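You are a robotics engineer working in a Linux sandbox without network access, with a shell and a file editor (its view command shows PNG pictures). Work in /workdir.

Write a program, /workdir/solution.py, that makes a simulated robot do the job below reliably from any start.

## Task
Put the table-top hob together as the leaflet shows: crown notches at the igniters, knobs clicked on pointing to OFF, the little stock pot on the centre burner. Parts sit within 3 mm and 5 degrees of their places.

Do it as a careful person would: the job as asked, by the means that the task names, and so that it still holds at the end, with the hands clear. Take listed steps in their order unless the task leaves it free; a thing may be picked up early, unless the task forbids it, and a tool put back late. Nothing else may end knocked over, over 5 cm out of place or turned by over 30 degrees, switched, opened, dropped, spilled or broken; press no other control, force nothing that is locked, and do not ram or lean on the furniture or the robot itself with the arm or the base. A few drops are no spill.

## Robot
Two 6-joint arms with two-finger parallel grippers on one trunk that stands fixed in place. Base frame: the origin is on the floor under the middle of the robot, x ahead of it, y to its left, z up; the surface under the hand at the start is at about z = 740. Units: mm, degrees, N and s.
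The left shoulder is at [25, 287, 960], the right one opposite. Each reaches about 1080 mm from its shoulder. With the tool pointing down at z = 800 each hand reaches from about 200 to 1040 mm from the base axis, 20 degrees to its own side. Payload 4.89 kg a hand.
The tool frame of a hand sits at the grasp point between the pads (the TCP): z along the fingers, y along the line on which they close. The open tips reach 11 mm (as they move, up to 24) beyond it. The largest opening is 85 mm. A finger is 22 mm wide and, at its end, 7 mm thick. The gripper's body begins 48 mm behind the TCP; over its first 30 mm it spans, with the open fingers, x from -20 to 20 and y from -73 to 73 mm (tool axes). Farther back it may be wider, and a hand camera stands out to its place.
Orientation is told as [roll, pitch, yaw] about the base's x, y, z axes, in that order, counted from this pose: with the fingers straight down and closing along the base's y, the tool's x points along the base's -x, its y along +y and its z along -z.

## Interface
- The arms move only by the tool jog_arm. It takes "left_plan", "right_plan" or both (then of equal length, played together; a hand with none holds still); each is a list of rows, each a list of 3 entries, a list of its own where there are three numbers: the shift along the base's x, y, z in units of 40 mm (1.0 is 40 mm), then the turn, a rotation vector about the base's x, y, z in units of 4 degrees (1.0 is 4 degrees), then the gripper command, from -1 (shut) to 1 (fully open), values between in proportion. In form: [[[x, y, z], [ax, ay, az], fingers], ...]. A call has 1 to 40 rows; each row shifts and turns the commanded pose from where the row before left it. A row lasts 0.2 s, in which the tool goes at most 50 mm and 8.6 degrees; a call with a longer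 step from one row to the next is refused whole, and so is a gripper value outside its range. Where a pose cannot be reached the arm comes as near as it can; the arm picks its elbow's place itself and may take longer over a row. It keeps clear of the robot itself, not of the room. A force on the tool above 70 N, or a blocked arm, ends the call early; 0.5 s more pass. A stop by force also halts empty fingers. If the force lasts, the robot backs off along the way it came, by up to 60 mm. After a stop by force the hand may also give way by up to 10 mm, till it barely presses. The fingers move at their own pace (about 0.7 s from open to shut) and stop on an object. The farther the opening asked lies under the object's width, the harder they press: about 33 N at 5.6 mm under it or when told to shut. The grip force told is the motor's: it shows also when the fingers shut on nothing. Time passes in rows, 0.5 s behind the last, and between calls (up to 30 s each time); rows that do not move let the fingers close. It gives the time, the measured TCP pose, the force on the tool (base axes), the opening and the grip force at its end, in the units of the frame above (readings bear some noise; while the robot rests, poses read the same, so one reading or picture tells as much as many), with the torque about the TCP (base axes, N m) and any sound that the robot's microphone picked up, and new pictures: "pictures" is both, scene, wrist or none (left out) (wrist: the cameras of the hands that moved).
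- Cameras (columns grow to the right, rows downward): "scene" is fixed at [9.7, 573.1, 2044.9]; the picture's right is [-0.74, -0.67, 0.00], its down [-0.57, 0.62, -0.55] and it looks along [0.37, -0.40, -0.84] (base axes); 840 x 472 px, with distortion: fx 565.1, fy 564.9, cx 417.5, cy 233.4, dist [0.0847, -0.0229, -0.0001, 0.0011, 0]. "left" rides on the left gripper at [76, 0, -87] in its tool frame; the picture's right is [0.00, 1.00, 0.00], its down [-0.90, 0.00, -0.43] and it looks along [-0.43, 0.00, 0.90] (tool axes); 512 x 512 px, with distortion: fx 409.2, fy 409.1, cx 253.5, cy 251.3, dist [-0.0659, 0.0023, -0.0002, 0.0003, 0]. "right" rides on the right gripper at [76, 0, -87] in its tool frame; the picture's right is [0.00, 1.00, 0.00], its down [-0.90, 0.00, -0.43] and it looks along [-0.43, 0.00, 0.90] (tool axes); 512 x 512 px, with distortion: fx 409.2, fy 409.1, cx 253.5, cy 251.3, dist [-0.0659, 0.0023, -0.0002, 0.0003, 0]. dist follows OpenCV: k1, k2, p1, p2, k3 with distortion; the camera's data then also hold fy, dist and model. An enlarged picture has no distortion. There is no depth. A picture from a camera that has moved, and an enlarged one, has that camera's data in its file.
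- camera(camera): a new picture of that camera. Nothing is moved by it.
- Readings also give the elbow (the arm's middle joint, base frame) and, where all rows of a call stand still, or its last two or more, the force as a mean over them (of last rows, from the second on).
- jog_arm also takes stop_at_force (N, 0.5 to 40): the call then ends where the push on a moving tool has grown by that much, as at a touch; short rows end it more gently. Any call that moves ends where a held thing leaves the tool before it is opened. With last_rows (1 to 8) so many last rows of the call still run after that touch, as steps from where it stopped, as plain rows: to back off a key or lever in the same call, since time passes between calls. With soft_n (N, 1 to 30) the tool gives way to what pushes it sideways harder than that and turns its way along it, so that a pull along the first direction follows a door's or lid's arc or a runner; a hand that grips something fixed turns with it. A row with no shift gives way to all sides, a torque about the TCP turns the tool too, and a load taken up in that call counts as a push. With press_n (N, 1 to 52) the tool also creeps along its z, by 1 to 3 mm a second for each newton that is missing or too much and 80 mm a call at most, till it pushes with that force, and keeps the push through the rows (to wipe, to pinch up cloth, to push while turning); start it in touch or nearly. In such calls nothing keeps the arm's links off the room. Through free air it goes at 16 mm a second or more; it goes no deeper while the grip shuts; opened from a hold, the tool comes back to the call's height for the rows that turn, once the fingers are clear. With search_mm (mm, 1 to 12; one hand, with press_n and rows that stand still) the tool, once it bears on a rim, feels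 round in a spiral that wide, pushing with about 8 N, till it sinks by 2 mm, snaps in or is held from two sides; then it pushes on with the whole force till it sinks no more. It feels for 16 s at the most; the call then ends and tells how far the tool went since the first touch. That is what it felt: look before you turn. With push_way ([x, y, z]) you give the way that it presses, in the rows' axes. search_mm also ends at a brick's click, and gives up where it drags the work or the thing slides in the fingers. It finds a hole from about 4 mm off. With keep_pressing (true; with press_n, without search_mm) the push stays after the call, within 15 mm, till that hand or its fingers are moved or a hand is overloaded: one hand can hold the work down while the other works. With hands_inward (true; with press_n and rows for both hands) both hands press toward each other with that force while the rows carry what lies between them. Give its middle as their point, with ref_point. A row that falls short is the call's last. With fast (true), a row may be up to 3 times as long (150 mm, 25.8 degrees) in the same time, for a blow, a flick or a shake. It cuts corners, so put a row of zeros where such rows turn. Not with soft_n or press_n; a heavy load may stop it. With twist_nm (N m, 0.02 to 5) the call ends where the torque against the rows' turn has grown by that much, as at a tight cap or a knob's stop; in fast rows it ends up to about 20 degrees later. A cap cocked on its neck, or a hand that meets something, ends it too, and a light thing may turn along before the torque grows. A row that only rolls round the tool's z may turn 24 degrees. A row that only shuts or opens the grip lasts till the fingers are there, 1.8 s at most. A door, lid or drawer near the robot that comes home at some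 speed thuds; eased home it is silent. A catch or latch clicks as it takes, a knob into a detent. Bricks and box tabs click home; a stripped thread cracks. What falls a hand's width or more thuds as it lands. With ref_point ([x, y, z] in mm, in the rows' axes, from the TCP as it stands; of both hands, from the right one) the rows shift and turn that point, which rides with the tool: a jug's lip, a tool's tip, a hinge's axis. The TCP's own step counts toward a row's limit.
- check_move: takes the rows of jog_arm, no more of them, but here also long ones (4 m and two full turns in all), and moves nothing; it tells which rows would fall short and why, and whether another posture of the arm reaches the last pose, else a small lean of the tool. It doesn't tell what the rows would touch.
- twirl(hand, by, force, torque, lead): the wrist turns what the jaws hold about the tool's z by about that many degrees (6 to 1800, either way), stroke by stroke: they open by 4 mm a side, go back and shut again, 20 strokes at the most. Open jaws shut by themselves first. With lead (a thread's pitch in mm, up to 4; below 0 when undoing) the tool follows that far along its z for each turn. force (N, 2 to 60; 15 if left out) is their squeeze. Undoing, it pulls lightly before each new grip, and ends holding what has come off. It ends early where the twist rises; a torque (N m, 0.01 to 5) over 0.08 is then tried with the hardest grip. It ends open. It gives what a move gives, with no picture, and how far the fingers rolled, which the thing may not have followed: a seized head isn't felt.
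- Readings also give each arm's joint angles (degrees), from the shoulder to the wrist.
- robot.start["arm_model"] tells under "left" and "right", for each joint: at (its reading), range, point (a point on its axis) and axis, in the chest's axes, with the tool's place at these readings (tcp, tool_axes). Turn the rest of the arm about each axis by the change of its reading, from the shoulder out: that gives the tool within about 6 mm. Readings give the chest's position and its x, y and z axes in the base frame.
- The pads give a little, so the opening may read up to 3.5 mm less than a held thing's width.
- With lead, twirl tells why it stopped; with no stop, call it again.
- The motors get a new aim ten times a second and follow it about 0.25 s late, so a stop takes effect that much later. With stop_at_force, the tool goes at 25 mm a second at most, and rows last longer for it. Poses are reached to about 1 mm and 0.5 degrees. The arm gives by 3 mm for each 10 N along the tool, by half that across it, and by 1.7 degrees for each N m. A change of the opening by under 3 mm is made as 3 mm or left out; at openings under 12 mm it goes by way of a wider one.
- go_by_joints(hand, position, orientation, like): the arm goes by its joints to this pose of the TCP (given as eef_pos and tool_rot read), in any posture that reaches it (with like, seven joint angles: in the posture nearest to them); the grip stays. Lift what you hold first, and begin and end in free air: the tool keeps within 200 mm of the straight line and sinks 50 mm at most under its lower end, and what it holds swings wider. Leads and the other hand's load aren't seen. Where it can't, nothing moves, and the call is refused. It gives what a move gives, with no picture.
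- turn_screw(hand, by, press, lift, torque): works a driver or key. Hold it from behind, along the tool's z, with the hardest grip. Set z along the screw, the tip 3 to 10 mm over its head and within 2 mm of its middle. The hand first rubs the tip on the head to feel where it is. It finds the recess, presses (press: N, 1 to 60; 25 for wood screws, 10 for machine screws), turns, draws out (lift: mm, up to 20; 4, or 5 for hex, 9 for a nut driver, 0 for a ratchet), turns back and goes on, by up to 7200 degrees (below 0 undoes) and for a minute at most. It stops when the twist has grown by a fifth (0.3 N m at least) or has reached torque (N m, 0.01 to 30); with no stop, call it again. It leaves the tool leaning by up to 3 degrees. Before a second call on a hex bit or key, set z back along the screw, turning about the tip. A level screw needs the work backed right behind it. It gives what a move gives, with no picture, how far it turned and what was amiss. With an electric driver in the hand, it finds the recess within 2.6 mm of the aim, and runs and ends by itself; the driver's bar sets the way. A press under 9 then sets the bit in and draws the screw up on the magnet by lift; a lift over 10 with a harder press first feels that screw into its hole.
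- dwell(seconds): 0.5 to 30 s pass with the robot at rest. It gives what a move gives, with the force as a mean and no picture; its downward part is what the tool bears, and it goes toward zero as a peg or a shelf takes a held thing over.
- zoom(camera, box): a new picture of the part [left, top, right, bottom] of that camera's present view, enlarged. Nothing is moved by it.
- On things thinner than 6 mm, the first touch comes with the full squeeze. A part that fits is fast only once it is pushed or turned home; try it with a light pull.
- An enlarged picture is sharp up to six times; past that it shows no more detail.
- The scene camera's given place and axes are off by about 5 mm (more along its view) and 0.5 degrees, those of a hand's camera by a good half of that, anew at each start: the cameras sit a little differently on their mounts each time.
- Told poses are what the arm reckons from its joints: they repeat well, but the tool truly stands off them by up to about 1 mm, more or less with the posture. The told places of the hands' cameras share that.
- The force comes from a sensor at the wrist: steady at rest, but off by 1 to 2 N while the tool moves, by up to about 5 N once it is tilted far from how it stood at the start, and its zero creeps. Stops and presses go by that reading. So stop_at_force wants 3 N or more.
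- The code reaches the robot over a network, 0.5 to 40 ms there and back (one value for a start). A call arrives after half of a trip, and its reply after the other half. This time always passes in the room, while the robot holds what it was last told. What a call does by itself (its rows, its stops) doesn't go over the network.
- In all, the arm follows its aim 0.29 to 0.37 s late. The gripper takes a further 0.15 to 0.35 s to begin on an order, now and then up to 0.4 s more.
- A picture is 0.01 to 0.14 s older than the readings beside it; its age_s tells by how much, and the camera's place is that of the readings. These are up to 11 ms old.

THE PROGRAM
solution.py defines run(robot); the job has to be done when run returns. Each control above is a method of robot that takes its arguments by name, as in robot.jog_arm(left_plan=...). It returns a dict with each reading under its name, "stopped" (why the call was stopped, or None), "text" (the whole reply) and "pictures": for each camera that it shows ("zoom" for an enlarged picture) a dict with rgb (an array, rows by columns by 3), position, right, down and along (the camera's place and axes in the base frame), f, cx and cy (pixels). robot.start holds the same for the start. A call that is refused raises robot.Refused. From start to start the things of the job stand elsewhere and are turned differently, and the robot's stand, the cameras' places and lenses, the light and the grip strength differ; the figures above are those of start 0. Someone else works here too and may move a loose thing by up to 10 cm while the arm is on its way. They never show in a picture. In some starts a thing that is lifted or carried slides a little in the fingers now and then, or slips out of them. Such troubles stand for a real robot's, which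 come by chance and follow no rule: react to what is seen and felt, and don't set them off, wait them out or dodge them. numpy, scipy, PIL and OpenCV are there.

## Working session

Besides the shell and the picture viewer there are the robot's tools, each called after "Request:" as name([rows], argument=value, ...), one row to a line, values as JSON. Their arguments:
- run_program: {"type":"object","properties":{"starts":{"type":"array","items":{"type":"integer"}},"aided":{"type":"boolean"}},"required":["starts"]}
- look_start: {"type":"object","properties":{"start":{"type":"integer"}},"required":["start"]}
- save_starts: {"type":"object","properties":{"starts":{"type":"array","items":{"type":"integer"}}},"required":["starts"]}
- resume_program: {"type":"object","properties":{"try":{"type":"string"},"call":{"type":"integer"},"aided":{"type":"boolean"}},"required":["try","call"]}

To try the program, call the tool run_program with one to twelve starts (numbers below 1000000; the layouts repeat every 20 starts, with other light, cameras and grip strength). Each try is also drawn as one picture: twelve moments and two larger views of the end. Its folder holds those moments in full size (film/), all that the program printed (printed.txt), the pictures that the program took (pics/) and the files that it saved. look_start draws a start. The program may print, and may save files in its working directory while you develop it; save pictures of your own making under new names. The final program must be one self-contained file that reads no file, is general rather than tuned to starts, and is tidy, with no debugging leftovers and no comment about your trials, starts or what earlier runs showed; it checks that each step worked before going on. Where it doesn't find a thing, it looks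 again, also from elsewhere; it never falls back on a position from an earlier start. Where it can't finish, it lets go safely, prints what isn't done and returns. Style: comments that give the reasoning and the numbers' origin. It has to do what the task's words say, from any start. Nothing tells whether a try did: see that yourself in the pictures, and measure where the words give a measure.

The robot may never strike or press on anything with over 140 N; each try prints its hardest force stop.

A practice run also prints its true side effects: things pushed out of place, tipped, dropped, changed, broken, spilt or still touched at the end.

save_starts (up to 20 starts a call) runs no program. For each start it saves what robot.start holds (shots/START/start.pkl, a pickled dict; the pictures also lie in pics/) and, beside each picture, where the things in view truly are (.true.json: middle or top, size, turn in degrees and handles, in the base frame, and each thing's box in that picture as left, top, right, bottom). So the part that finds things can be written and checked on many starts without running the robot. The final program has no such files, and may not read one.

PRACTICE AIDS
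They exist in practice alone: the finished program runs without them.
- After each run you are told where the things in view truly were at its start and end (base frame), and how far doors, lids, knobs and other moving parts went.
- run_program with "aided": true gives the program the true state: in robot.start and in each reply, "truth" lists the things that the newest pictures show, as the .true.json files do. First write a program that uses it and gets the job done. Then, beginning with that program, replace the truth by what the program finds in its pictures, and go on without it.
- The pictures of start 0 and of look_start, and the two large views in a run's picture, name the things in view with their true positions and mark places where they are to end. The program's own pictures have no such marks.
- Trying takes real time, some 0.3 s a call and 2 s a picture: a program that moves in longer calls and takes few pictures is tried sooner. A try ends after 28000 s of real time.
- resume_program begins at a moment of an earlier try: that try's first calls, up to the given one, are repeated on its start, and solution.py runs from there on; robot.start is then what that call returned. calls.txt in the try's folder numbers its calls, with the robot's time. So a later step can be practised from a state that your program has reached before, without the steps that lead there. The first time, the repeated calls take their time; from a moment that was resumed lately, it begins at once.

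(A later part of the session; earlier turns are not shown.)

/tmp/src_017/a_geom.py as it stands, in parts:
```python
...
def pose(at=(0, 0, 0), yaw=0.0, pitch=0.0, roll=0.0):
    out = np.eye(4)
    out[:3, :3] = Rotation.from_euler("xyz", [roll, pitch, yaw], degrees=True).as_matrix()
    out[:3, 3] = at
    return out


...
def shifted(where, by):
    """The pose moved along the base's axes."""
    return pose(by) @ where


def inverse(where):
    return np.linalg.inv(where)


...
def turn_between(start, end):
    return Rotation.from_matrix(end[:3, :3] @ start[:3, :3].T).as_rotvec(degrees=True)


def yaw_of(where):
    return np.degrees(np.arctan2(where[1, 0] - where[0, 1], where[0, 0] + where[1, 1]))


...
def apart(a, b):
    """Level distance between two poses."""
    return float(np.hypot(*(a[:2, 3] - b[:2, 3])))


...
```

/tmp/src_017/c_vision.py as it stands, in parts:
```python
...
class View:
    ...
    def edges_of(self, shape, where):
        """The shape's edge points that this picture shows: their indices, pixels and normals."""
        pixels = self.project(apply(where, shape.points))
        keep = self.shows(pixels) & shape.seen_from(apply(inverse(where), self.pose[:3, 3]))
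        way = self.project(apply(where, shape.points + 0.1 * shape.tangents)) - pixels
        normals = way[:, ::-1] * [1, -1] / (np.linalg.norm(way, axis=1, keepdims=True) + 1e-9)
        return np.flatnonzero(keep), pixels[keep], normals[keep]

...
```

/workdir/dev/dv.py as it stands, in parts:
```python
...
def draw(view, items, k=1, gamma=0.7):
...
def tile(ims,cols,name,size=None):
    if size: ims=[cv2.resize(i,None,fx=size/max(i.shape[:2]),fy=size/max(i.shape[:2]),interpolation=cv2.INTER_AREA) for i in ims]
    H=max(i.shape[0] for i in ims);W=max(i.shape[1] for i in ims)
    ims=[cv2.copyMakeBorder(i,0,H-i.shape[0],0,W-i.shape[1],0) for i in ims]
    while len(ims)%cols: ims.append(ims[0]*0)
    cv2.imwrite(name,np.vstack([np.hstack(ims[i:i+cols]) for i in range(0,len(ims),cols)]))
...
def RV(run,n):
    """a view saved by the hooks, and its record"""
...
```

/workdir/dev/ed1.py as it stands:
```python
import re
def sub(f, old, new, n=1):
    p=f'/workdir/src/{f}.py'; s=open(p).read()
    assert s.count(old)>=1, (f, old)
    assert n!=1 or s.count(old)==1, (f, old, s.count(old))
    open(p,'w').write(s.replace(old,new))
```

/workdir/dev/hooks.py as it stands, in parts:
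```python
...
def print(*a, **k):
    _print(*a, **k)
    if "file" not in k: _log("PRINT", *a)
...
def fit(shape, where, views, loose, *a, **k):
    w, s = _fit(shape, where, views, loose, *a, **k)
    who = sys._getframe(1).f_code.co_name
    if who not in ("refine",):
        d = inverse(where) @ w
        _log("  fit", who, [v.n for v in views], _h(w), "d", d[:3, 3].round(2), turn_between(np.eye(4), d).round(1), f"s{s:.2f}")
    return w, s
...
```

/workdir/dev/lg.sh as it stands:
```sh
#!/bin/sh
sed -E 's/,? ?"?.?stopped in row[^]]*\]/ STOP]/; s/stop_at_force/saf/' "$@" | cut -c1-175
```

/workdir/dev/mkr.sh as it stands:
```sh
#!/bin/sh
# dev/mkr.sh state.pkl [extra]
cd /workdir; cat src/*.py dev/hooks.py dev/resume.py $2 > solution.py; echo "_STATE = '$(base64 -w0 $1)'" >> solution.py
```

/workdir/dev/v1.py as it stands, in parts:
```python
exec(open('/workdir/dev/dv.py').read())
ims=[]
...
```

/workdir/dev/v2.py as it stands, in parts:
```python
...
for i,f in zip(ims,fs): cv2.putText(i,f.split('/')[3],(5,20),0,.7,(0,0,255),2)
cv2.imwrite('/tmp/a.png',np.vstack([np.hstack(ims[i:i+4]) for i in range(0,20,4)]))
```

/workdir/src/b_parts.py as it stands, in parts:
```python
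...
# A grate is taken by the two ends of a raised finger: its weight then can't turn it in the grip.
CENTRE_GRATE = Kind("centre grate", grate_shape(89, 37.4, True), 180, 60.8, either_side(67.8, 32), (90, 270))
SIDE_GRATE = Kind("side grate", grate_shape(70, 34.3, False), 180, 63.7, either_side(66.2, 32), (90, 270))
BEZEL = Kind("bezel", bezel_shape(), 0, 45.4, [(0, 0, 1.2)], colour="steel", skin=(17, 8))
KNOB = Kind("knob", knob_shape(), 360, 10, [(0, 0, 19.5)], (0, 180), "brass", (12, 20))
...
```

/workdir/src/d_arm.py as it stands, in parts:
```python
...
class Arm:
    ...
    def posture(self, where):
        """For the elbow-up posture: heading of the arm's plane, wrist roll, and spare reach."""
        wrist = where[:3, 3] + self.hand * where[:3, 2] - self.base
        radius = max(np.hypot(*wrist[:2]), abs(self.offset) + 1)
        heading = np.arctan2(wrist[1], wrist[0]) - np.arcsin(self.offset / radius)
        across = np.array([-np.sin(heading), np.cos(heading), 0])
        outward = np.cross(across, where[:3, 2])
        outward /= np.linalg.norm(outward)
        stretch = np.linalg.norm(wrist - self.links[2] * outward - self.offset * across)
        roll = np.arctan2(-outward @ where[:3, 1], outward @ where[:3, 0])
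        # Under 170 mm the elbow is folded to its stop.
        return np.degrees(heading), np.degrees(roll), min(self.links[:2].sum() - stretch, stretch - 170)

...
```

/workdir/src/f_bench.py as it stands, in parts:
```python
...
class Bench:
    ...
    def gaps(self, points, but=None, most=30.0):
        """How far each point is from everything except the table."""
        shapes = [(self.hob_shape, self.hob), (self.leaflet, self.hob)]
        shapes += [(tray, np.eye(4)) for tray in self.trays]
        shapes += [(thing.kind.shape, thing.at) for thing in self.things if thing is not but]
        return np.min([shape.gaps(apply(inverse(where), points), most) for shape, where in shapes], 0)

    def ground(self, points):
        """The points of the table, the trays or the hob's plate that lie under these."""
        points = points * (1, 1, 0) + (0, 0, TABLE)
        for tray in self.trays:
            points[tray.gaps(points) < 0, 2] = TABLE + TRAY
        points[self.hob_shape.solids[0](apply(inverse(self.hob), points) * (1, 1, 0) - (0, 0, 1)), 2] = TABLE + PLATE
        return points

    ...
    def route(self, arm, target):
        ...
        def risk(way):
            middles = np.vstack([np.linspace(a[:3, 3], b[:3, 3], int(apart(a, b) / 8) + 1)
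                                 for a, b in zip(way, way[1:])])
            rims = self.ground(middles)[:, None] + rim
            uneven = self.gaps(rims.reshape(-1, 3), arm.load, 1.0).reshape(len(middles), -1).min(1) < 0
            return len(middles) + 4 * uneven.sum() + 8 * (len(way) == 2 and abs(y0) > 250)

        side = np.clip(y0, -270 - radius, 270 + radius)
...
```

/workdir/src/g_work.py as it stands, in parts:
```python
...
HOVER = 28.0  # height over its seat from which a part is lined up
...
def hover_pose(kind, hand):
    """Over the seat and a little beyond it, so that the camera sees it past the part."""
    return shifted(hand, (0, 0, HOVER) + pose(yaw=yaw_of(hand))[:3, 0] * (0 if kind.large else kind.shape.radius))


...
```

```bash
cd /workdir; grep -E "PLAN|route|held|RESULT|SUNK|PRINT" runs/019_start8/log.txt | head -52 | sed 's/array//g' | sh dev/lg.sh; grep -m2 "out of reach" runs/019_start8/log.txt | cut -c1-400
```

```text
[0 0s] PLAN middle grate -> middle grate right [ 237.08 -174.25  -53.46] y-0.0 t0.2 grip [-67.8    0.    50.68] y90.0 t0.0 turn 0 merit 18.4 cpu 0.3
[7 888s]   held [  0.42 -66.64 -51.16] y-90.1 t0.5 moved [ 0.25  0.75 -0.09] [-0.3 -0.3 -0.1]
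[10 897s]   held [ -0.07 -63.34 -58.42] y-90.2 t4.3 moved [-0.48  3.3  -7.25] [ 4.6  0.2 -0. ]
[15 908s]   SUNK centre grate off [ 0.24 -0.26  0.45] [ 0.  -0.4  0.2]
[21 921s] RESULT middle grate [ 1.1   0.49 -0.15] y0.3 t0.2 s0.89 None
[21 921s] PLAN right grate -> right grate left [275.52 283.   -61.  ] y80.9 t0.2 grip [-66.2    0.    49.96] y-90.0 t0.0 turn 0 merit 18.6 cpu 0.2
[29 942s]   held [ -1.07  63.69 -47.86] y89.6 t3.3 moved [-0.7  -2.12  3.1 ] [-3.4 -0.1 -0.6]
[32 954s]   held [ -2.33  63.35 -54.49] y90.0 t3.3 moved [-1.26 -0.33 -6.62] [0.1 1.  0.4]
[37 964s]   SUNK side grate off [ 0.19 -0.54  1.18] [ 0.2  0.1 -0.4]
[43 978s] RESULT right grate [ 0.24 -0.52  0.06] y-0.2 t0.1 s0.82 None
[43 978s] PLAN left bezel -> left bezel right [  61.2  -539.2   -63.12] y0.1 t0.2 grip [ 0.   0.  22.9] y0.0 t0.0 turn 15 merit 19.2 cpu 2.5
[52 1004s]   held [  0.14   0.67 -22.13] y-0.0 t0.2 moved [-0.41  0.83  0.69] [-0. -0. -0.]
[52 1004s]   route [([  62., -538.,  -32.]), ([-137., -292.,  -32.]), ([-137.,  173.,  -32.]), ([-123.,  173.,   58.])]
[55 1016s]   held [ -0.26   0.48 -22.14] y-0.0 t0.2 moved [-0.4  -0.19 -0.01] [ 0. -0.  0.]
[61 1025s]   SUNK bezel off [-0.24 -0.32  0.43] [-0.1 -0.2 -0.2]
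[67 1036s] RESULT left bezel [-0.09 -0.5  -0.35] y14.8 t0.2 s0.61 None
[67 1036s] PLAN middle bezel -> middle bezel right [-132.56 -450.65  -54.32] y0.1 t0.2 grip [ 0.   0.  22.9] y0.0 t0.0 turn 30 merit 19.3 cpu 2.0
[74 1053s]   held [ -0.28   0.05 -22.6 ] y-0.1 t0.2 moved [-0.19 -0.28  0.51] [-0.  0.  0.]
[74 1053s]   route [([-132., -451.,  -23.]), ([-137., -292.,  -23.]), ([-137.,   11.,  -23.]), ([-126.,   11.,   52.])]
[77 1064s]   held [ -0.04   0.44 -22.78] y-0.1 t0.2 moved [ 0.24  0.39 -0.18] [-0.  0. -0.]
[83 1073s]   SUNK bezel off [ 0.29 -0.2   0.54] [-0.1 -0.1  0. ]
[89 1084s] RESULT middle bezel [ 0.47 -0.11  0.12] y30.0 t0.2 s0.53 None
[89 1084s] PLAN right bezel -> right bezel right [-119.12 -541.33  -63.38] y0.1 t0.2 grip [ 0.   0.  22.9] y-30.0 t0.0 turn -330 merit 19.4 cpu 1.5
[96 1100s]   held [ -0.25   0.58 -21.5 ] y30.0 t0.4 moved [-0.41  1.19  0.8 ] [-0. -0.  0.]
[96 1100s]   route [([-118., -540.,  -33.]), ([-123., -167.,   52.])]
[99 1106s]   held [  0.13   0.54 -21.77] y30.0 t0.4 moved [ 0.38 -0.04 -0.27] [0. 0. 0.]
[105 1116s]   SUNK bezel off [ 0.18 -0.1   0.48] [0.2 0.3 0.1]
[111 1127s] RESULT right bezel [ 0.51 -0.14 -0.09] y30.1 t0.2 s0.59 None
[111 1127s] PLAN left knob -> left knob left [-182.67 -375.75  -56.01] y138.1 t22.5 grip [ 0.   0.  43.8] y180.0 t0.0 turn 0 merit 18.5 cpu 0.2
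[116 1141s] PRINT left knob: the hand fell short
[150 1213s] PLAN left knob -> left knob right [-119.59 -317.47  -54.24] y-91.1 t0.2 grip [ 0.   0.  43.8] y180.0 t0.0 turn 0 merit 18.4 cpu 0.3
[157 1230s]   held [  0.02  -0.05 -43.06] y179.5 t0.1 moved [-0.09 -0.23  0.05] [ 0.  -0.  -0.4]
[157 1230s]   route [([-120., -318.,  -23.]), ([-163., -288.,  -23.]), ([-163.,  167.,  -23.]), ([-163.,  167.,   37.])]
[159 1238s]   held [ -0.68  -0.03 -45.44] y179.9 t0.4 moved [-0.7   0.03 -2.38] [ 0.1 -0.3  0.4]
[166 1249s]   SUNK knob off [ 0.08  0.02 -0.45] [-0.   0.  -0.3]
[172 1263s] RESULT left knob [-0.48 -0.34 -0.06] y-0.5 t0.2 s0.70 None
[172 1263s] PLAN middle knob -> middle knob right [ -74.54 -474.59  -54.09] y-4.1 t0.2 grip [ 0.   0.  43.8] y0.0 t0.0 turn 0 merit 17.3 cpu 0.2
[179 1279s]   held [  0.31   0.5  -44.34] y0.6 t0.4 moved [ 0.48  0.77 -0.55] [0.  0.  0.6]
[179 1279s]   route [([ -74., -474.,  -25.]), ([-127., -288.,  -25.]), ([-127.,   -0.,  -25.]), ([-127.,   -0.,   37.])]
[182 1290s]   held [  0.18   0.48 -44.23] y0.3 t0.4 moved [-0.13 -0.02  0.11] [-0.  -0.  -0.3]
[190 1303s]   SUNK knob off [ 0.28 -0.18 -1.75] [-0.1 -0.1  0.1]
[196 1314s] RESULT middle knob [-0.08 -0.3  -0.19] y-0.4 t0.2 s0.67 None
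[196 1314s] PLAN right knob -> right knob left [-183.1  -375.62  -56.6 ] y137.8 t22.5 grip [ 0.   0.  43.8] y180.0 t0.0 turn 0 merit 15.8 cpu 0.1
[201 1331s] PRINT right knob: the hand fell short
[211 1345s] PLAN right knob -> right knob left [-182.8  -376.01  -56.5 ] y138.3 t22.3 grip [ 0.   0.  43.8] y180.0 t0.0 turn 0 merit 12.8 cpu 0.1
[216 1366s] PRINT right knob: the hand fell short
[226 1379s] PLAN right knob -> right knob left [-182.86 -376.17  -56.5 ] y138.2 t22.2 grip [ 0.   0.  43.8] y0.0 t0.0 turn 0 merit 10.2 cpu 0.1
[231 1402s] PRINT right knob: the hand fell short
[241 1417s] PLAN right knob -> right knob left [-183.05 -375.95  -56.74] y138.3 t22.2 grip [ 0.   0.  43.8] y180.0 t0.0 turn 0 merit 8.8 cpu 0.1
[246 1438s] PRINT right knob: the hand fell short
[256 1452s] PLAN right knob -> right knob left [-182.93 -375.97  -56.77] y138.4 t22.5 grip [ 0.   0.  43.8] y0.0 t0.0 turn 0 merit 6.2 cpu 0.1
[261 1474s] PRINT right knob: the hand fell short
[113 1138s]   jog left 29 {} [-227.98 -284.33   65.9 ] y-35.8 t20.4 F [-0.6, 0.6, -1.4] w 21.3 ['left hand out of reach, approached as far as the arm can: row 25 (row 25: the arm would meet the other arm; short by 6.0 mm and 0.0 degrees)']
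[114 1139s]   jog left 6 {} [-227.28 -284.23   65.4 ] y-35.8 t20.5 F [-0.6, 0.4, -1.4] w 21.3 ['left hand out of reach, approached as far as the arm can: row 1 (row 1: the arm would meet the other arm; short by 11.0 mm and 1.0 degrees)']
```

```bash
cd /workdir; cat > /tmp/e.py <<'E'
exec(open('/workdir/dev/ed1.py').read())
sub('b_parts','67.8, 32)','67.8, 30.5)')
sub('b_parts','66.2, 32)','66.2, 30.5)')
sub('d_arm','''        # Under 170 mm the elbow is folded to its stop.
        return np.degrees(heading), np.degrees(roll), min(self.links[:2].sum() - stretch, stretch - 170)''',
'''        # Under 170 mm the elbow is folded to its stop; within 330 mm the wrist meets the other shoulder.
        neighbour = np.hypot(wrist[0], wrist[1] + 2 * self.base[1])
        spare = min(self.links[:2].sum() - stretch, stretch - 170, neighbour - 330)
        return np.degrees(heading), np.degrees(roll), spare''')
sub('f_bench','''            middles = np.vstack([np.linspace(a[:3, 3], b[:3, 3], int(apart(a, b) / 8) + 1)
                                 for a, b in zip(way, way[1:])])
            rims = self.ground(middles)[:, None] + rim
            uneven = self.gaps(rims.reshape(-1, 3), arm.load, 1.0).reshape(len(middles), -1).min(1) < 0
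            return len(middles) + 4 * uneven.sum() + 8 * (len(way) == 2 and abs(y0) > 250)
''','''            middles = np.vstack([np.linspace(a[:3, 3], b[:3, 3], round(apart(a, b) / 8), endpoint=False)
                                 for a, b in zip(way, way[1:])])
            rims = (self.ground(middles)[:, None] + rim).reshape(-1, 3)
            uneven = (self.gaps(rims, arm.load, 1.0) < 0) | (rims[:, 2] - self.ground(rims)[:, 2] > 30)
            high_from_the_start = len(way) == 2 and abs(y0) > 250
            return len(middles) * (1 + high_from_the_start / 2) + 4 * uneven.reshape(len(middles), -1).any(1).sum()
''')
sub('g_work','''    return shifted(hand, (0, 0, HOVER) + pose(yaw=yaw_of(hand))[:3, 0] * (0 if kind.large else kind.shape.radius))''',
'''    beyond = 0 if kind.large else 11 if kind in (BEZEL, KNOB) else kind.shape.radius  # the panel is narrow
    return shifted(hand, pose(yaw=yaw_of(hand))[:3, 0] * beyond + (0, 0, HOVER))''')
E
python /tmp/e.py; sh dev/mkr.sh runs/019_start8/state/111.pkl; grep -E "SURVEY|FOUND" runs/019_start8/log.txt | head -12 | sh dev/lg.sh
```

```text
[116 1141s] SURVEY [-183. -376.  -56.] (150.0, 420, (0, 15, 30, 45))
[126 1155s] SURVEY [ -0. 400. -54.] (220, 420, (0,))
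[132 1175s] SURVEY [250. 400. -54.] (220, 420, (0,))
[134 1180s] SURVEY [240. 100. -54.] (220, 420, (0,))
[139 1189s] SURVEY [ 260. -300.  -54.] (220, 420, (0,))
[145 1204s] SURVEY [ -20. -430.  -54.] (220, 420, (0,))
[150 1213s]   FOUND knob [-183.1  -375.62  -56.6 ] y137.8 t22.5 s0.60
[201 1331s] SURVEY [-183. -376.  -57.] (150.0, 420, (0, 15, 30, 45))
[211 1345s]   FOUND knob [-182.8  -376.01  -56.5 ] y138.3 t22.3 s0.63
[216 1366s] SURVEY [-183. -376.  -57.] (150.0, 420, (0, 15, 30, 45))
[226 1379s]   FOUND knob [-182.86 -376.17  -56.5 ] y138.2 t22.2 s0.66
[231 1402s] SURVEY [-183. -376.  -56.] (150.0, 420, (0, 15, 30, 45))
```

Request:
resume_program(try="019_start8", call=590)

```text
start 8: the program crashed; ended at 1731 s after 260 calls; force stops 0; side effects: none; picture: runs/020_start8/film.png
truly, at the start (base frame, mm): table-top hob middle [555.0, -30.0, 781.0], turned -90.0 degrees; small burner crown middle [610.0, -457.0, 758.0], turned -20.0 degrees; small burner cover middle [695.0, -363.0, 755.0], turned -90.0 degrees; medium burner crown middle [610.0, -363.0, 758.0], turned 140.0 degrees; medium burner cover middle [695.0, -457.0, 755.0], turned -90.0 degrees; big burner crown middle [441.0, 315.0, 758.0], turned -130.0 degrees; ring burner cover middle [613.0, 340.0, 755.0], turned -90.0 degrees; inner burner crown middle [707.0, 385.0, 758.0], turned -90.0 degrees; inner burner cover middle [707.0, 300.0, 755.0], turned -90.0 degrees; side grate middle [863.0, 251.0, 767.0], turned 170.0 degrees; ringed centre grate middle [825.0, -205.0, 771.0], turned -90.0 degrees; side grate middle [825.0, -8.0, 771.0], turned -90.0 degrees; knob bezel middle [455.0, -481.0, 753.0], turned -6.0 degrees; knob bezel middle [649.0, -570.0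, 744.0], turned 180.0 degrees; knob bezel middle [468.0, -572.0, 744.0], turned -87.0 degrees; little stock pot middle [853.0, -441.0, 803.0], turned -98.0 degrees
truly, at the end (base frame, mm): table-top hob middle [555.0, -30.0, 781.0], turned -90.0 degrees; small burner crown middle [588.0, 137.0, 816.0], turned -90.0 degrees; small burner cover middle [588.0, 137.0, 826.0], turned -60.0 degrees; medium burner crown middle [588.0, -197.0, 816.0], turned -90.0 degrees; medium burner cover middle [588.0, -197.0, 826.0], turned -90.0 degrees; big burner crown middle [588.0, -30.0, 816.0], turned -90.0 degrees; side grate middle [588.0, -197.0, 825.0], turned 90.0 degrees; ringed centre grate middle [589.0, -29.0, 829.0], turned -90.0 degrees; side grate middle [588.0, 138.0, 825.0], turned -90.0 degrees; knob bezel middle [443.0, -30.0, 807.0], turned 24.0 degrees; knob bezel middle [443.0, -197.0, 807.0], turned -58.0 degrees; little stock pot middle [585.0, -32.0, 915.0], turned -88.0 degrees; brass control knob middle [443.0, -197.0, 827.0], turned -90.0 degrees; brass control knob middle [443.0, -30.0, 827.0], turned -90.0 degrees; knob board middle [575.0, -410.0, 744.0], turned -90.0 degrees
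right knob: it hasn't clicked on
pot: it sits off its place
pot: it doesn't sink into its seat
Traceback (most recent call last):
  File "solution.py", line 1635, in run
    try: _go(_restore(robot))
         ~~~^^^^^^^^^^^^^^^^^
  File "solution.py", line 1633, in _go
    assemble(b); b.park(b.busy or b.arms[0])
    ~~~~~~~~^^^
  File "solution.py", line 1480, in assemble
    raise Hitch(f"{seat.name}: it is nowhere to be seen")
<run_path>.Hitch: pot: it is nowhere to be seen
```

```bash
cd /workdir; grep -v -E "cand|refine|fit locate|genexpr" runs/020_start8/log.txt | awk '/PLAN right knob/{p=1} p' | head -110 | sed 's/array//g' | sh dev/lg.sh
```

```text
[44 1224s] PLAN right knob -> relay right [-182.67 -375.75  -56.01] y138.1 t22.5 grip [-8.31  0.   45.07] y180.0 t20.0 turn 0 merit 13.0 cpu 1.0
[46 1229s]   fit take [46] [-182.53 -375.86  -56.04] y138.2 t22.7 d [-0.16  0.   -0.08] [-0.2  0.1  0. ] s0.88
[47 1232s]   jog right 13 {'saf': 6} [-195.3  -384.35    1.06] y-39.0 t15.3 F [-0.3, 0.4, 1.2] w 20.8 []
[48 1234s]   jog right 7 {'saf': 6} [-193.96 -381.94  -12.13] y-38.9 t15.2 F [-0.3, -0.1, 0.7] w 20.8 []
[49 1236s]   jog right 2 {} [-193.96 -382.04  -12.03] y-38.9 t15.2 F [-2.6, 0.2, 5.7] w 10.0 []
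[51 1238s]   held [  7.2    0.72 -45.36] y179.8 t19.7 moved [ 0.22  0.51 -0.01] [-0.   0.   0.1]
[51 1238s]   route [([-182., -375.,  -26.]), ([-156., -288.,  -26.]), ([-156.,   83.,  -26.]), ([-156.,   83.,   28.])]
[54 1250s]   held [  7.17   0.08 -45.4 ] y179.9 t19.7 moved [-0.02 -0.64 -0.03] [-0.   0.   0.1]
[56 1253s]   jog right 5 {'saf': 6} [-153.45   84.1    64.17] y-179.8 t19.8 F [-0.5, 1.2, -1.0] w 10.0 []
[57 1255s]   jog right 5 {'saf': 6} [-153.93   83.01   57.66] y179.8 t19.5 F [-0.8, 0.6, -0.9] w 10.0 []
[57 1255s]   goal [-153.59   83.57   45.15] y-179.9 t19.7 now off [-0.3  -0.56 12.51] [-0.1  0.3 -0.4]
[58 1257s]   jog right 11 {'saf': 4} [-153.69   83.21   45.17] y-179.8 t19.8 F [-0.3, 0.9, 0.0] w 10.0 [ STOP]
[59 1260s]   jog right 15 {'saf': 30} [-153.89   83.51   44.77] y-179.8 t19.9 F [0.1, 1.3, 1.0] w 10.0 [ STOP]
[60 1266s]   jog right 27 {'saf': 4} [-153.56   82.9    68.17] y-179.8 t19.9 F [-0.6, 0.5, -1.6] w 10.0 []
[60 1266s]   SUNK knob off [ 0.1  -0.66 23.01] [ 0.1 -0.1  0.1]
[62 1271s]   jog right 13 {'saf': 4} [-153.49   84.61   45.77] y179.8 t20.3 F [-0.6, 0.3, -1.1] w 10.0 []
[63 1272s]   jog right 2 {} [-153.49   84.61   45.77] y179.8 t20.3 F [-0.8, 0.7, -0.8] w 15.9 []
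[65 1276s] PRINT right knob: it hasn't clicked on
[65 1276s] SURVEY [-144.   84.    1.] (150.0, 420, (0, 15, 30, 45))
[75 1294s]   FOUND knob [-144.     86.6     0.56] y-0.6 t0.2 s0.59
[75 1294s] PLAN right knob -> right knob left [-144.     86.6     0.56] y-0.6 t0.2 grip [ 0.   0.  43.8] y180.0 t0.0 turn 0 merit 18.8 cpu 0.1
[77 1302s]   fit take [77] [-144.2    85.91    0.52] y-0.1 t0.2 d [-0.2  -0.69 -0.04] [0.1 0.4 0.5] s0.87
[78 1306s]   jog left 13 {'saf': 6} [-144.64   85.92   58.79] y179.8 t0.1 F [-0.8, 0.4, -0.6] w 21.3 []
[79 1308s]   jog left 7 {'saf': 6} [-143.79   85.43   44.2 ] y179.8 t0.6 F [-0.2, 0.1, 0.0] w 21.3 []
[80 1309s]   jog left 2 {} [-143.89   85.43   44.2 ] y179.8 t0.6 F [-0.7, 0.2, -0.1] w 10.0 []
[82 1311s]   held [ -0.19  -0.57 -44.02] y179.9 t0.3 moved [-0.1  -0.26 -0.35] [-0.   0.  -0.2]
[82 1311s]   route [([-145.,   86.,   30.]), ([-155.,   86.,   30.]), ([-155., -166.,   30.]), ([-155., -166.,   36.])]
[84 1316s]   held [ -0.31  -0.49 -43.93] y179.8 t0.3 moved [-0.12  0.08  0.09] [-0.   0.  -0.1]
[85 1316s]   fit sight_seat [85] [-143.51 -166.06    8.29] y0.3 t0.3 d [ 0.06 -0.17  0.19] [-0. -0.  0.] s0.58
[87 1319s]   jog left 5 {'saf': 6} [-143.81 -166.48   71.9 ] y-179.2 t0.1 F [-0.5, 1.5, -1.4] w 10.0 []
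[88 1320s]   jog left 5 {'saf': 6} [-143.59 -166.78   63.7 ] y-179.7 t0.6 F [-0.8, 0.3, -1.0] w 10.0 []
[88 1320s]   goal [-143.75 -166.73   52.22] y-179.5 t0.2 now off [ 0.2  -0.05 11.49] [-0.   0.4 -0.2]
[89 1323s]   jog left 11 {'saf': 4} [-144.06 -167.27   54.3 ] y-179.7 t0.3 F [-0.6, 1.0, 0.2] w 10.0 [ STOP]
[90 1326s]   jog left 15 {'saf': 30} [-143.55 -166.87   51.3 ] y-179.7 t0.4 F [-0.3, 0.9, -1.3] w 10.0 ['heard: snap' STOP]
[91 1327s]   jog left 27 {'saf': 4} [-143.55 -166.87   51.3 ] y-179.7 t0.4 F [-0.7, 1.3, -1.6] w 10.0 [ STOP]
[91 1327s]   SUNK knob off [ 0.2  -0.15 -0.91] [ 0.1 -0.4 -0.2]
[92 1328s]   jog left 2 {} [-143.55 -166.87   51.2 ] y-179.7 t0.4 F [-0.3, 1.1, -0.8] w 15.9 []
[97 1341s] RESULT right knob [-0.37 -0.26  0.11] y-0.1 t0.1 s0.64 None
[97 1341s] PLAN pot -> pot right [ 265.73 -410.46  -62.86] y172.1 t0.2 grip [ 57.04 -47.86 117.07] y-130.0 t7.0 turn -180 merit 19.2 cpu 1.0
[100 1355s]   jog right 2 {'saf': 10} [ 210.7  -350.34  114.72] y42.2 t7.0 F [-1.7, 1.3, -0.8] w 15.9 []
[101 1355s]   fit take [101] [ 266.28 -410.68  -62.38] y172.1 t0.3 d [-0.58  0.15  0.48] [0.1 0.1 0. ] s0.78
[102 1358s]   jog right 13 {'saf': 6} [ 215.05 -354.32   68.13] y41.7 t7.1 F [-1.6, 1.3, -1.1] w 15.9 []
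[103 1360s]   jog right 7 {'saf': 6} [ 215.89 -354.91   54.63] y42.2 t7.6 F [-0.8, 0.9, -0.6] w 15.9 []
[104 1362s]   jog right 2 {} [ 215.99 -354.91   54.83] y42.3 t6.9 F [-0.2, 1.3, -0.1] w 7.3 []
[106 1364s]   held [  -1.79  -59.35 -125.14] y128.7 t6.7 moved [-1.36  1.12  0.25] [ 0.   0.2 -1. ]
[108 1373s]   held [  -1.51  -59.45 -124.87] y128.9 t6.6 moved [ 0.27 -0.1   0.26] [-0.1 -0.1  0.1]
[110 1377s]   jog right 5 {'saf': 6} [-56.24  47.24 180.85] y51.2 t6.5 F [-1.3, 0.6, -7.5] w 7.3 []
[111 1378s]   jog right 5 {'saf': 6} [-55.92  47.84 174.45] y51.2 t6.6 F [-0.9, 0.9, -7.4] w 7.3 []
[111 1378s]   goal [-56.1   47.47 162.17] y51.1 t6.6 now off [ 0.22  0.38 12.28] [ 0.2 -0.2  0.1]
[112 1381s]   jog right 11 {'saf': 7} [-56.19  48.05 165.15] y50.9 t7.6 F [-0.2, 0.5, -6.3] w 7.3 [ STOP]
[113 1383s]   jog right 7 {'saf': 10, 'soft_n': 2} [-56.79  48.35 163.65] y51.1 t8.3 F [-0.3, 0.7, -5.4] w 7.3 [ STOP]
[113 1383s]   SUNK pot off [-0.68  0.88  1.48] [-1.1 -1.3 -0. ]
[114 1384s]   jog right 2 {} [-56.69  48.25 163.65] y51.1 t7.8 F [-1.4, 0.5, -1.0] w 13.5 []
[119 1395s] RESULT pot [ 1.03 -2.01  3.13] y180.0 t2.1 s0.76 it sits off its place
[119 1395s] PRINT pot: it sits off its place
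[119 1395s] RESULT pot [ 1.03 -2.01  3.13] y180.0 t2.1 s0.76 it sits off its place
[119 1395s] PLAN pot -> pot left [ 1.03 -2.01 48.13] y180.0 t2.1 grip [ 57.04  47.86 117.07] y130.0 t7.0 turn 180 merit 19.7 cpu 1.5
[122 1408s]   fit take [122] [ 1.36 -0.49 48.73] y-179.7 t2.5 d [-0.35 -1.52  0.59] [-0.2  0.4  0.3] s0.85
[123 1411s]   jog left 13 {'saf': 6} [-62.35 -50.27 176.7 ] y-49.4 t9.2 F [-0.4, 0.1, -1.2] w 17.6 []
[124 1413s]   jog left 7 {'saf': 6} [-60.41 -48.96 163.2 ] y-49.9 t9.0 F [-0.5, 0.0, 0.0] w 17.6 []
[125 1414s]   jog left 2 {} [-60.51 -49.26 163.3 ] y-50.0 t8.6 F [-0.7, -0.5, 0.5] w 6.8 []
[127 1417s]   held [  -3.66   60.16 -126.46] y-124.2 t6.7 moved [-3.54 -0.67 -1.43] [ 0.  -1.2  5.5]
[129 1420s]   held [  -3.05   59.58 -125.01] y-127.3 t6.7 moved [ 0.61 -0.58  1.45] [-0.2  1.5 -3.2]
[131 1423s]   jog left 5 {'saf': 6} [-56.57 -46.16 181.41] y-52.0 t7.2 F [-0.5, 0.5, -7.5] w 6.8 []
[132 1425s]   jog left 5 {'saf': 6} [-56.84 -46.86 173.61] y-52.5 t7.0 F [-0.7, 0.7, -6.6] w 6.8 []
[132 1425s]   goal [-56.38 -46.21 162.01] y-52.4 t6.9 now off [-0.43 -0.64 11.61] [ 0.1  0.1 -0.1]
[133 1427s]   jog left 11 {'saf': 7} [-57.02 -46.16 165.31] y-52.4 t7.4 F [-0.9, 0.9, -6.4] w 6.8 [ STOP]
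[134 1429s]   jog left 8 {'saf': 10, 'soft_n': 2} [-57.22 -46.56 164.51] y-52.5 t7.9 F [-1.1, 0.7, -5.6] w 6.8 [ STOP]
[134 1429s]   SUNK pot off [-0.83 -0.34  2.51] [ 0.3 -0.9 -0.1]
[136 1434s]   jog left 13 {'saf': 4} [-60.51 -49.36 164.5 ] y-49.8 t8.7 F [-0.4, -0.1, -4.9] w 6.8 []
[137 1435s]   jog left 2 {} [-60.01 -49.26 163.5 ] y-49.8 t8.8 F [-0.9, 0.3, -0.6] w 12.4 []
[139 1440s] PRINT pot: it doesn't sink into its seat
[139 1440s] SURVEY [-2.  2. 50.] (150.0, 420, (0, 15, 30, 45))
[139 1440s]   survey hitch no hand can look there
[139 1440s] SURVEY [ -0. 400. -54.] (220, 420, (0,))
[144 1450s] SURVEY [250. 400. -54.] (220, 420, (0,))
[149 1460s] SURVEY [240. 100. -54.] (220, 420, (0,))
[154 1474s] SURVEY [ 260. -300.  -54.] (220, 420, (0,))
[160 1490s] SURVEY [ -20. -430.  -54.] (220, 420, (0,))
[165 1500s] SURVEY [ -0. 130.   9.] (220, 420, (0,))
[171 1513s] SURVEY [   0. -130.    9.] (220, 420, (0,))
[177 1528s] SURVEY [ -0. 650. -54.] (220, 420, (0,))
[183 1542s] SURVEY [300. 650. -54.] (220, 420, (0,))
[188 1557s] SURVEY [ 300. -520.  -54.] (220, 420, (0,))
[194 1571s] SURVEY [ -20. -600.  -54.] (220, 420, (0,))
[199 1581s] SURVEY [-2.  2. 50.] (150.0, 340, (0, 15, 30, 45))
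[199 1581s]   survey hitch no hand can look there
[199 1581s] SURVEY [ -0. 400. -54.] (220, 340, (0,))
[205 1596s] SURVEY [250. 400. -54.] (220, 340, (0,))
[210 1608s] SURVEY [240. 100. -54.] (220, 340, (0,))
[215 1618s] SURVEY [ 260. -300.  -54.] (220, 340, (0,))
[221 1635s] SURVEY [ -20. -430.  -54.] (220, 340, (0,))
[226 1646s] SURVEY [ -0. 130.   9.] (220, 340, (0,))
[232 1662s] SURVEY [   0. -130.    9.] (220, 340, (0,))
[238 1678s] SURVEY [ -0. 650. -54.] (220, 340, (0,))
[244 1693s] SURVEY [300. 650. -54.] (220, 340, (0,))
[249 1706s] SURVEY [ 300. -520.  -54.] (220, 340, (0,))
[255 1720s] SURVEY [ -20. -600.  -54.] (220, 340, (0,))
[260 1731s] Traceback (most recent call last):
  File "solution.py", line 1635, in run
    try: _go(_restore(robot))
         ~~~^^^^^^^^^^^^^^^^^
  File "solution.py", line 1633, in _go
    assemble(b); b.park(b.busy or b.arms[0])
    ~~~~~~~~^^^
  File "solution.py", line 1480, in assemble
    raise Hitch(f"{seat.name}: it is nowhere to be seen")
<run_path>.Hitch: pot: it is nowhere to be seen
```

```bash
cd /workdir; cat > dev/v3.py <<'E'
exec(open('/workdir/dev/dv.py').read())
for run in ('019_start8','020_start8'):
    ns=sorted(int(os.path.basename(f)[:-4]) for f in glob.glob(f'/workdir/runs/{run}/v/*.pkl'))
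    for n in ns:
        if n>135: break
        v=RV(run,n); h=v.r['hob']
        i,p,_=v.edges_of(CENTRE_GRATE.shape,h)
        if len(i)>0.35*len(CENTRE_GRATE.shape.points):
            w,s=fit(CENTRE_GRATE.shape,h,[v],(2,2,2,2,2,2),4); d=inverse(h)@w
            print(run,n,d[:3,3].round(1),turn_between(np.eye(4),d).round(1),round(s,2),v.r['load'])
E
python dev/v3.py
```

```text
019_start8 10 [-4.3 -2.3  1. ] [-1.8  3.3  0.8] 0.25 centre grate
019_start8 19 [ 1.1  0.4 -0.3] [-0.3  0.1  0.2] 0.9 None
019_start8 21 [ 0.8  0.7 -0.6] [0.  0.1 0.4] 0.88 None
020_start8 68 [ 3.5 -0.   1.9] [-0.2 -2.9  0.3] 0.88 None
020_start8 108 [0.9 0.5 1.7] [ 0.1 -2.   0.2] 0.35 pot
020_start8 117 [0.5 1.2 6.5] [ 2.4 -1.6  0.5] 0.28 None
020_start8 119 [ 1.  -0.1  5.9] [0.2 0.1 1.1] 0.35 None
020_start8 122 [ 1.1 -0.   1.3] [ 0.4 -0.6 -0. ] 0.34 None
020_start8 127 [1.1 0.3 0.7] [-0.2 -2.   0.4] 0.33 pot
020_start8 129 [0.4 0.5 0.6] [ 0.1 -1.2  0.3] 0.3 pot
```

View /workdir/runs/020_start8/film.png

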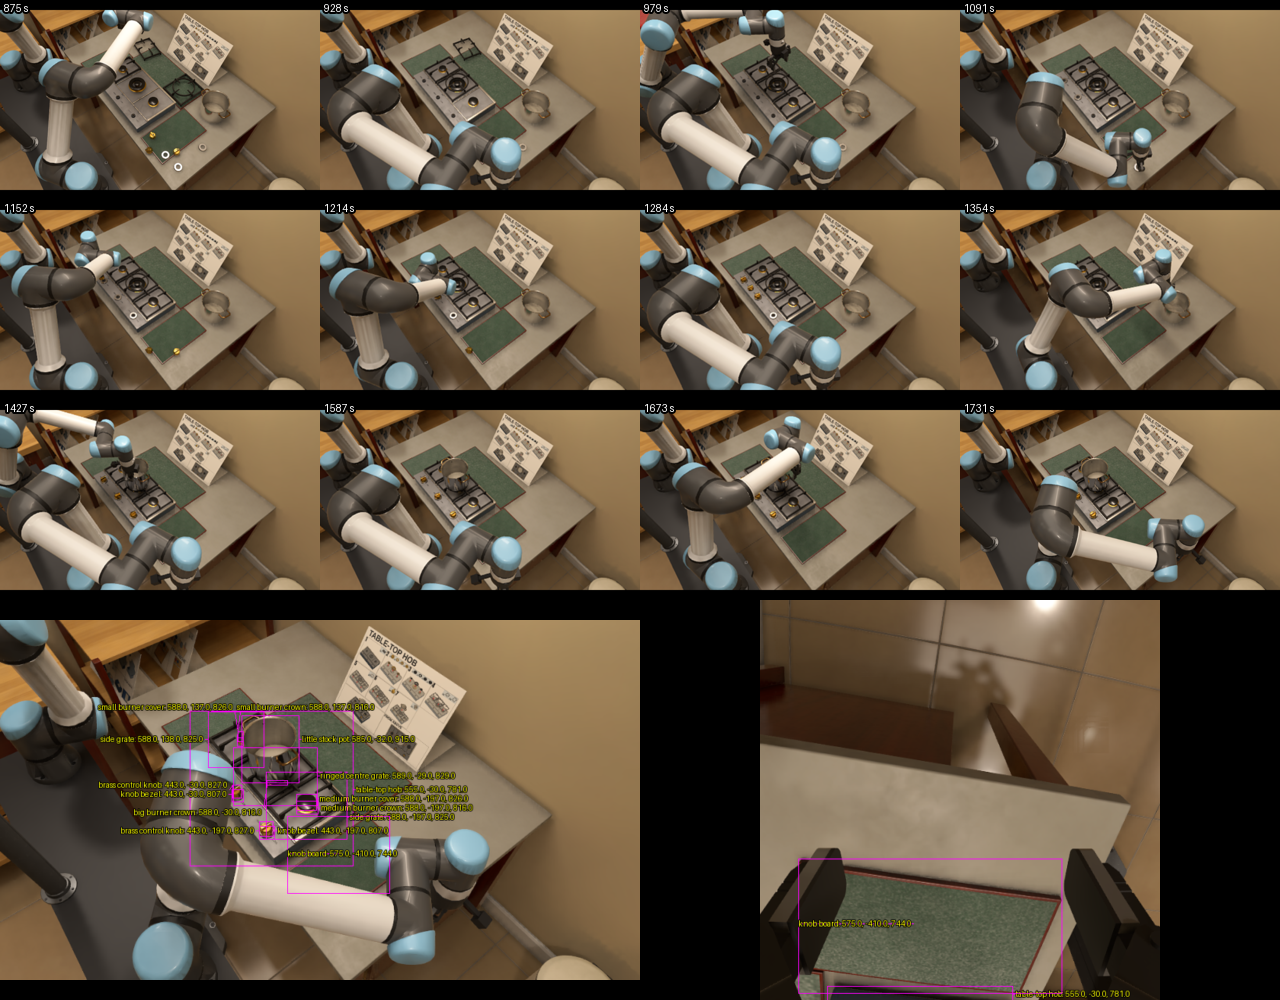

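```bash
cd /workdir; grep -v -E "cand|refine|fit locate|genexpr" runs/020_start8/log.txt | awk '/PLAN right knob/{exit} 1' | sed 's/array//g' | sh dev/lg.sh | tail -42; sed -i 's/0.35\*len/0.06*len/; s/n>135/n>(70 if run[:3]=="020" else 135)/' dev/v3.py; python dev/v3.py
```

```text
[0 0s] PLAN left knob -> left knob right [-119.59 -317.47  -54.24] y-91.1 t0.2 grip [ 0.   0.  43.8] y180.0 t0.0 turn 0 merit 18.4 cpu 0.2
[2 1135s]   fit take [2] [-119.72 -317.95  -53.97] y-91.2 t0.2 d [ 0.49 -0.13  0.27] [-0.   0.  -0.1] s0.76
[3 1138s]   jog right 13 {'saf': 6} [-120.23 -317.91    4.32] y88.7 t0.2 F [-0.5, 0.9, -0.3] w 20.8 []
[4 1140s]   jog right 7 {'saf': 6} [-119.78 -318.01   -9.98] y88.7 t0.3 F [-0.7, 0.8, -0.1] w 20.8 []
[5 1142s]   jog right 2 {} [-119.78 -318.01  -10.08] y88.7 t0.2 F [-1.0, 0.5, 0.3] w 10.0 []
[7 1144s]   held [  0.4    0.26 -43.82] y180.0 t0.2 moved [0.2  0.18 0.07] [ 0.   0.  -0.1]
[7 1144s]   route [([-120., -317.,  -24.]), ([-156., -288.,  -24.]), ([-156.,  167.,  -24.]), ([-156.,  167.,   37.])]
[9 1152s]   held [ -0.34  -0.13 -43.68] y-179.9 t0.2 moved [-0.74 -0.4   0.13] [-0.  -0.   0.1]
[10 1152s]   fit sight_seat [10] [-145.37  166.56    9.11] y0.0 t0.0 d [-0.37 -0.44  0.11] [ 0. -0.  0.] s0.55
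[12 1155s]   jog right 5 {'saf': 6} [-145.62  166.02   71.82] y-180.0 t0.5 F [-0.8, 0.9, -0.7] w 10.0 []
[13 1156s]   jog right 5 {'saf': 6} [-146.2   166.22   64.72] y-180.0 t0.5 F [-0.6, 0.7, -0.6] w 10.0 []
[13 1156s]   goal [-145.87  166.42   52.79] y179.9 t0.2 now off [-0.3  -0.2  11.93] [ 0.  -0.3  0.1]
[14 1158s]   jog right 11 {'saf': 4} [-145.87  166.62   54.02] y-180.0 t0.2 F [-0.8, 0.9, 0.4] w 10.0 [ STOP]
[15 1162s]   jog right 15 {'saf': 30} [-145.56  166.22   51.82] y-180.0 t0.0 F [0.3, 1.0, -3.0] w 10.0 ['heard: snap' STOP]
[16 1163s]   jog right 27 {'saf': 4} [-145.56  166.22   51.82] y-180.0 t0.0 F [-0.6, 0.2, -0.7] w 10.0 [ STOP]
[16 1163s]   SUNK knob off [ 0.3  -0.2  -0.97] [0.  0.2 0.1]
[17 1164s]   jog right 2 {} [-146.16  166.92   51.62] y-180.0 t0.0 F [-0.5, 1.3, -0.2] w 15.9 []
[22 1177s] RESULT left knob [-0.38 -0.37  0.53] y-0.3 t0.2 s0.68 None
[22 1177s] PLAN middle knob -> middle knob right [ -74.54 -474.59  -54.09] y-4.1 t0.2 grip [ 0.   0.  43.8] y0.0 t0.0 turn 0 merit 17.3 cpu 0.1
[24 1184s]   fit take [24] [ -74.03 -474.73  -54.16] y-3.9 t0.6 d [ 0.52 -0.11 -0.07] [ 0.1 -0.4  0.3] s0.69
[25 1188s]   jog right 12 {'saf': 6} [ -74.34 -473.83    4.  ] y-3.7 t0.4 F [-0.7, 0.8, 0.0] w 21.3 []
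[26 1190s]   jog right 7 {'saf': 6} [ -74.29 -475.42  -10.8 ] y-4.2 t0.7 F [-0.9, 0.5, 0.0] w 21.3 []
[27 1191s]   jog right 2 {} [ -74.39 -475.32  -10.8 ] y-4.2 t0.7 F [-0.7, 0.8, -0.1] w 10.0 []
[29 1193s]   held [  0.03   0.54 -43.75] y0.2 t0.2 moved [ 0.15  0.17 -0.39] [ 0.  -0.  -0.1]
[29 1193s]   route [([ -74., -474.,  -24.]), ([-134., -288.,  -24.]), ([-134.,   -0.,  -24.]), ([-134.,   -0.,   37.])]
[31 1201s]   held [  0.1    0.38 -43.48] y-0.0 t0.2 moved [ 0.07 -0.15  0.27] [ 0.  -0.  -0.2]
[32 1201s]   fit sight_seat [32] [-144.48   -0.03    9.09] y0.0 t0.0 d [ 0.52 -0.03  0.09] [ 0. -0.  0.] s0.61
[34 1204s]   jog right 5 {'saf': 6} [-144.92   -0.18   71.46] y0.1 t0.2 F [-1.0, 0.9, -0.7] w 10.0 []
[35 1206s]   jog right 5 {'saf': 6} [-144.7     0.02   64.16] y-0.3 t0.5 F [-1.1, 0.9, -0.7] w 10.0 []
[35 1206s]   goal [-144.57   -0.59   52.57] y0.0 t0.2 now off [-0.09  0.62 11.59] [-0.1  0.5 -0.3]
[36 1208s]   jog right 11 {'saf': 4} [-144.56   -0.78   53.46] y0.2 t0.3 F [-1.1, 1.3, 0.7] w 10.0 [ STOP]
[37 1211s]   jog right 15 {'saf': 30} [-144.76   -0.67   51.46] y0.2 t0.3 F [-1.9, 1.3, 1.0] w 10.0 ['heard: snap' STOP]
[38 1212s]   jog right 27 {'saf': 4} [-144.76   -0.67   51.46] y0.2 t0.3 F [-0.8, 0.7, -1.0] w 10.0 [ STOP]
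[38 1212s]   SUNK knob off [-0.19 -0.08 -1.11] [-0.1 -0.3  0.2]
[39 1214s]   jog right 2 {} [-144.76   -0.67   51.46] y0.2 t0.3 F [-0.6, 0.8, 0.0] w 15.9 []
[44 1224s] RESULT middle knob [-0.14 -0.06  0.45] y0.2 t0.2 s0.66 None
019_start8 10 [-4.3 -2.3  1. ] [-1.8  3.3  0.8] 0.25 centre grate
019_start8 19 [ 1.1  0.4 -0.3] [-0.3  0.1  0.2] 0.9 None
019_start8 21 [ 0.8  0.7 -0.6] [0.  0.1 0.4] 0.88 None
019_start8 32 [-0.2  1.1  0.3] [2.6 2.5 0.5] 0.93 side grate
019_start8 41 [0.  0.2 1.5] [0.6 0.3 0.4] 0.86 None
019_start8 43 [0.6 0.6 1. ] [0.6 0.4 0.3] 0.91 None
019_start8 77 [ 1.7  1.7 -2.5] [0.6 0.9 0.8] 0.82 bezel
020_start8 31 [ 1.8 -1.2 -0.4] [-0.9  0.3 -0.4] 0.77 knob
020_start8 68 [ 3.5 -0.   1.9] [-0.2 -2.9  0.3] 0.88 None
```

```bash
cd /workdir; cat > dev/v4.py <<'E'
exec(open('/workdir/dev/dv.py').read())
ims=[]
for n in (42,44,54,67,68,69,70,85):
    try: v=RV('020_start8',n)
    except Exception as e: continue
    h=v.r['hob']
    im=draw(v,[(CENTRE_GRATE.shape,h)],1); cv2.putText(im,str(n),(5,25),0,.9,(0,0,255),2); ims.append(im)
tile(ims,4,'/tmp/a.png',480)
E
python dev/v4.py; ls runs/020_start8/v | grep png | sort -n | head -40 | tr '\n' ' '
```

```text
2.png 7.png 9.png 10.png 20.png 22.png 24.png 29.png 31.png 32.png 42.png 44.png 46.png 51.png 54.png 68.png 69.png 70.png 71.png 73.png 74.png 75.png 77.png 82.png 84.png 85.png 95.png 97.png 101.png 106.png 108.png 117.png 119.png 122.png 127.png 129.png 141.png 142.png 144.png 146.png 
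```

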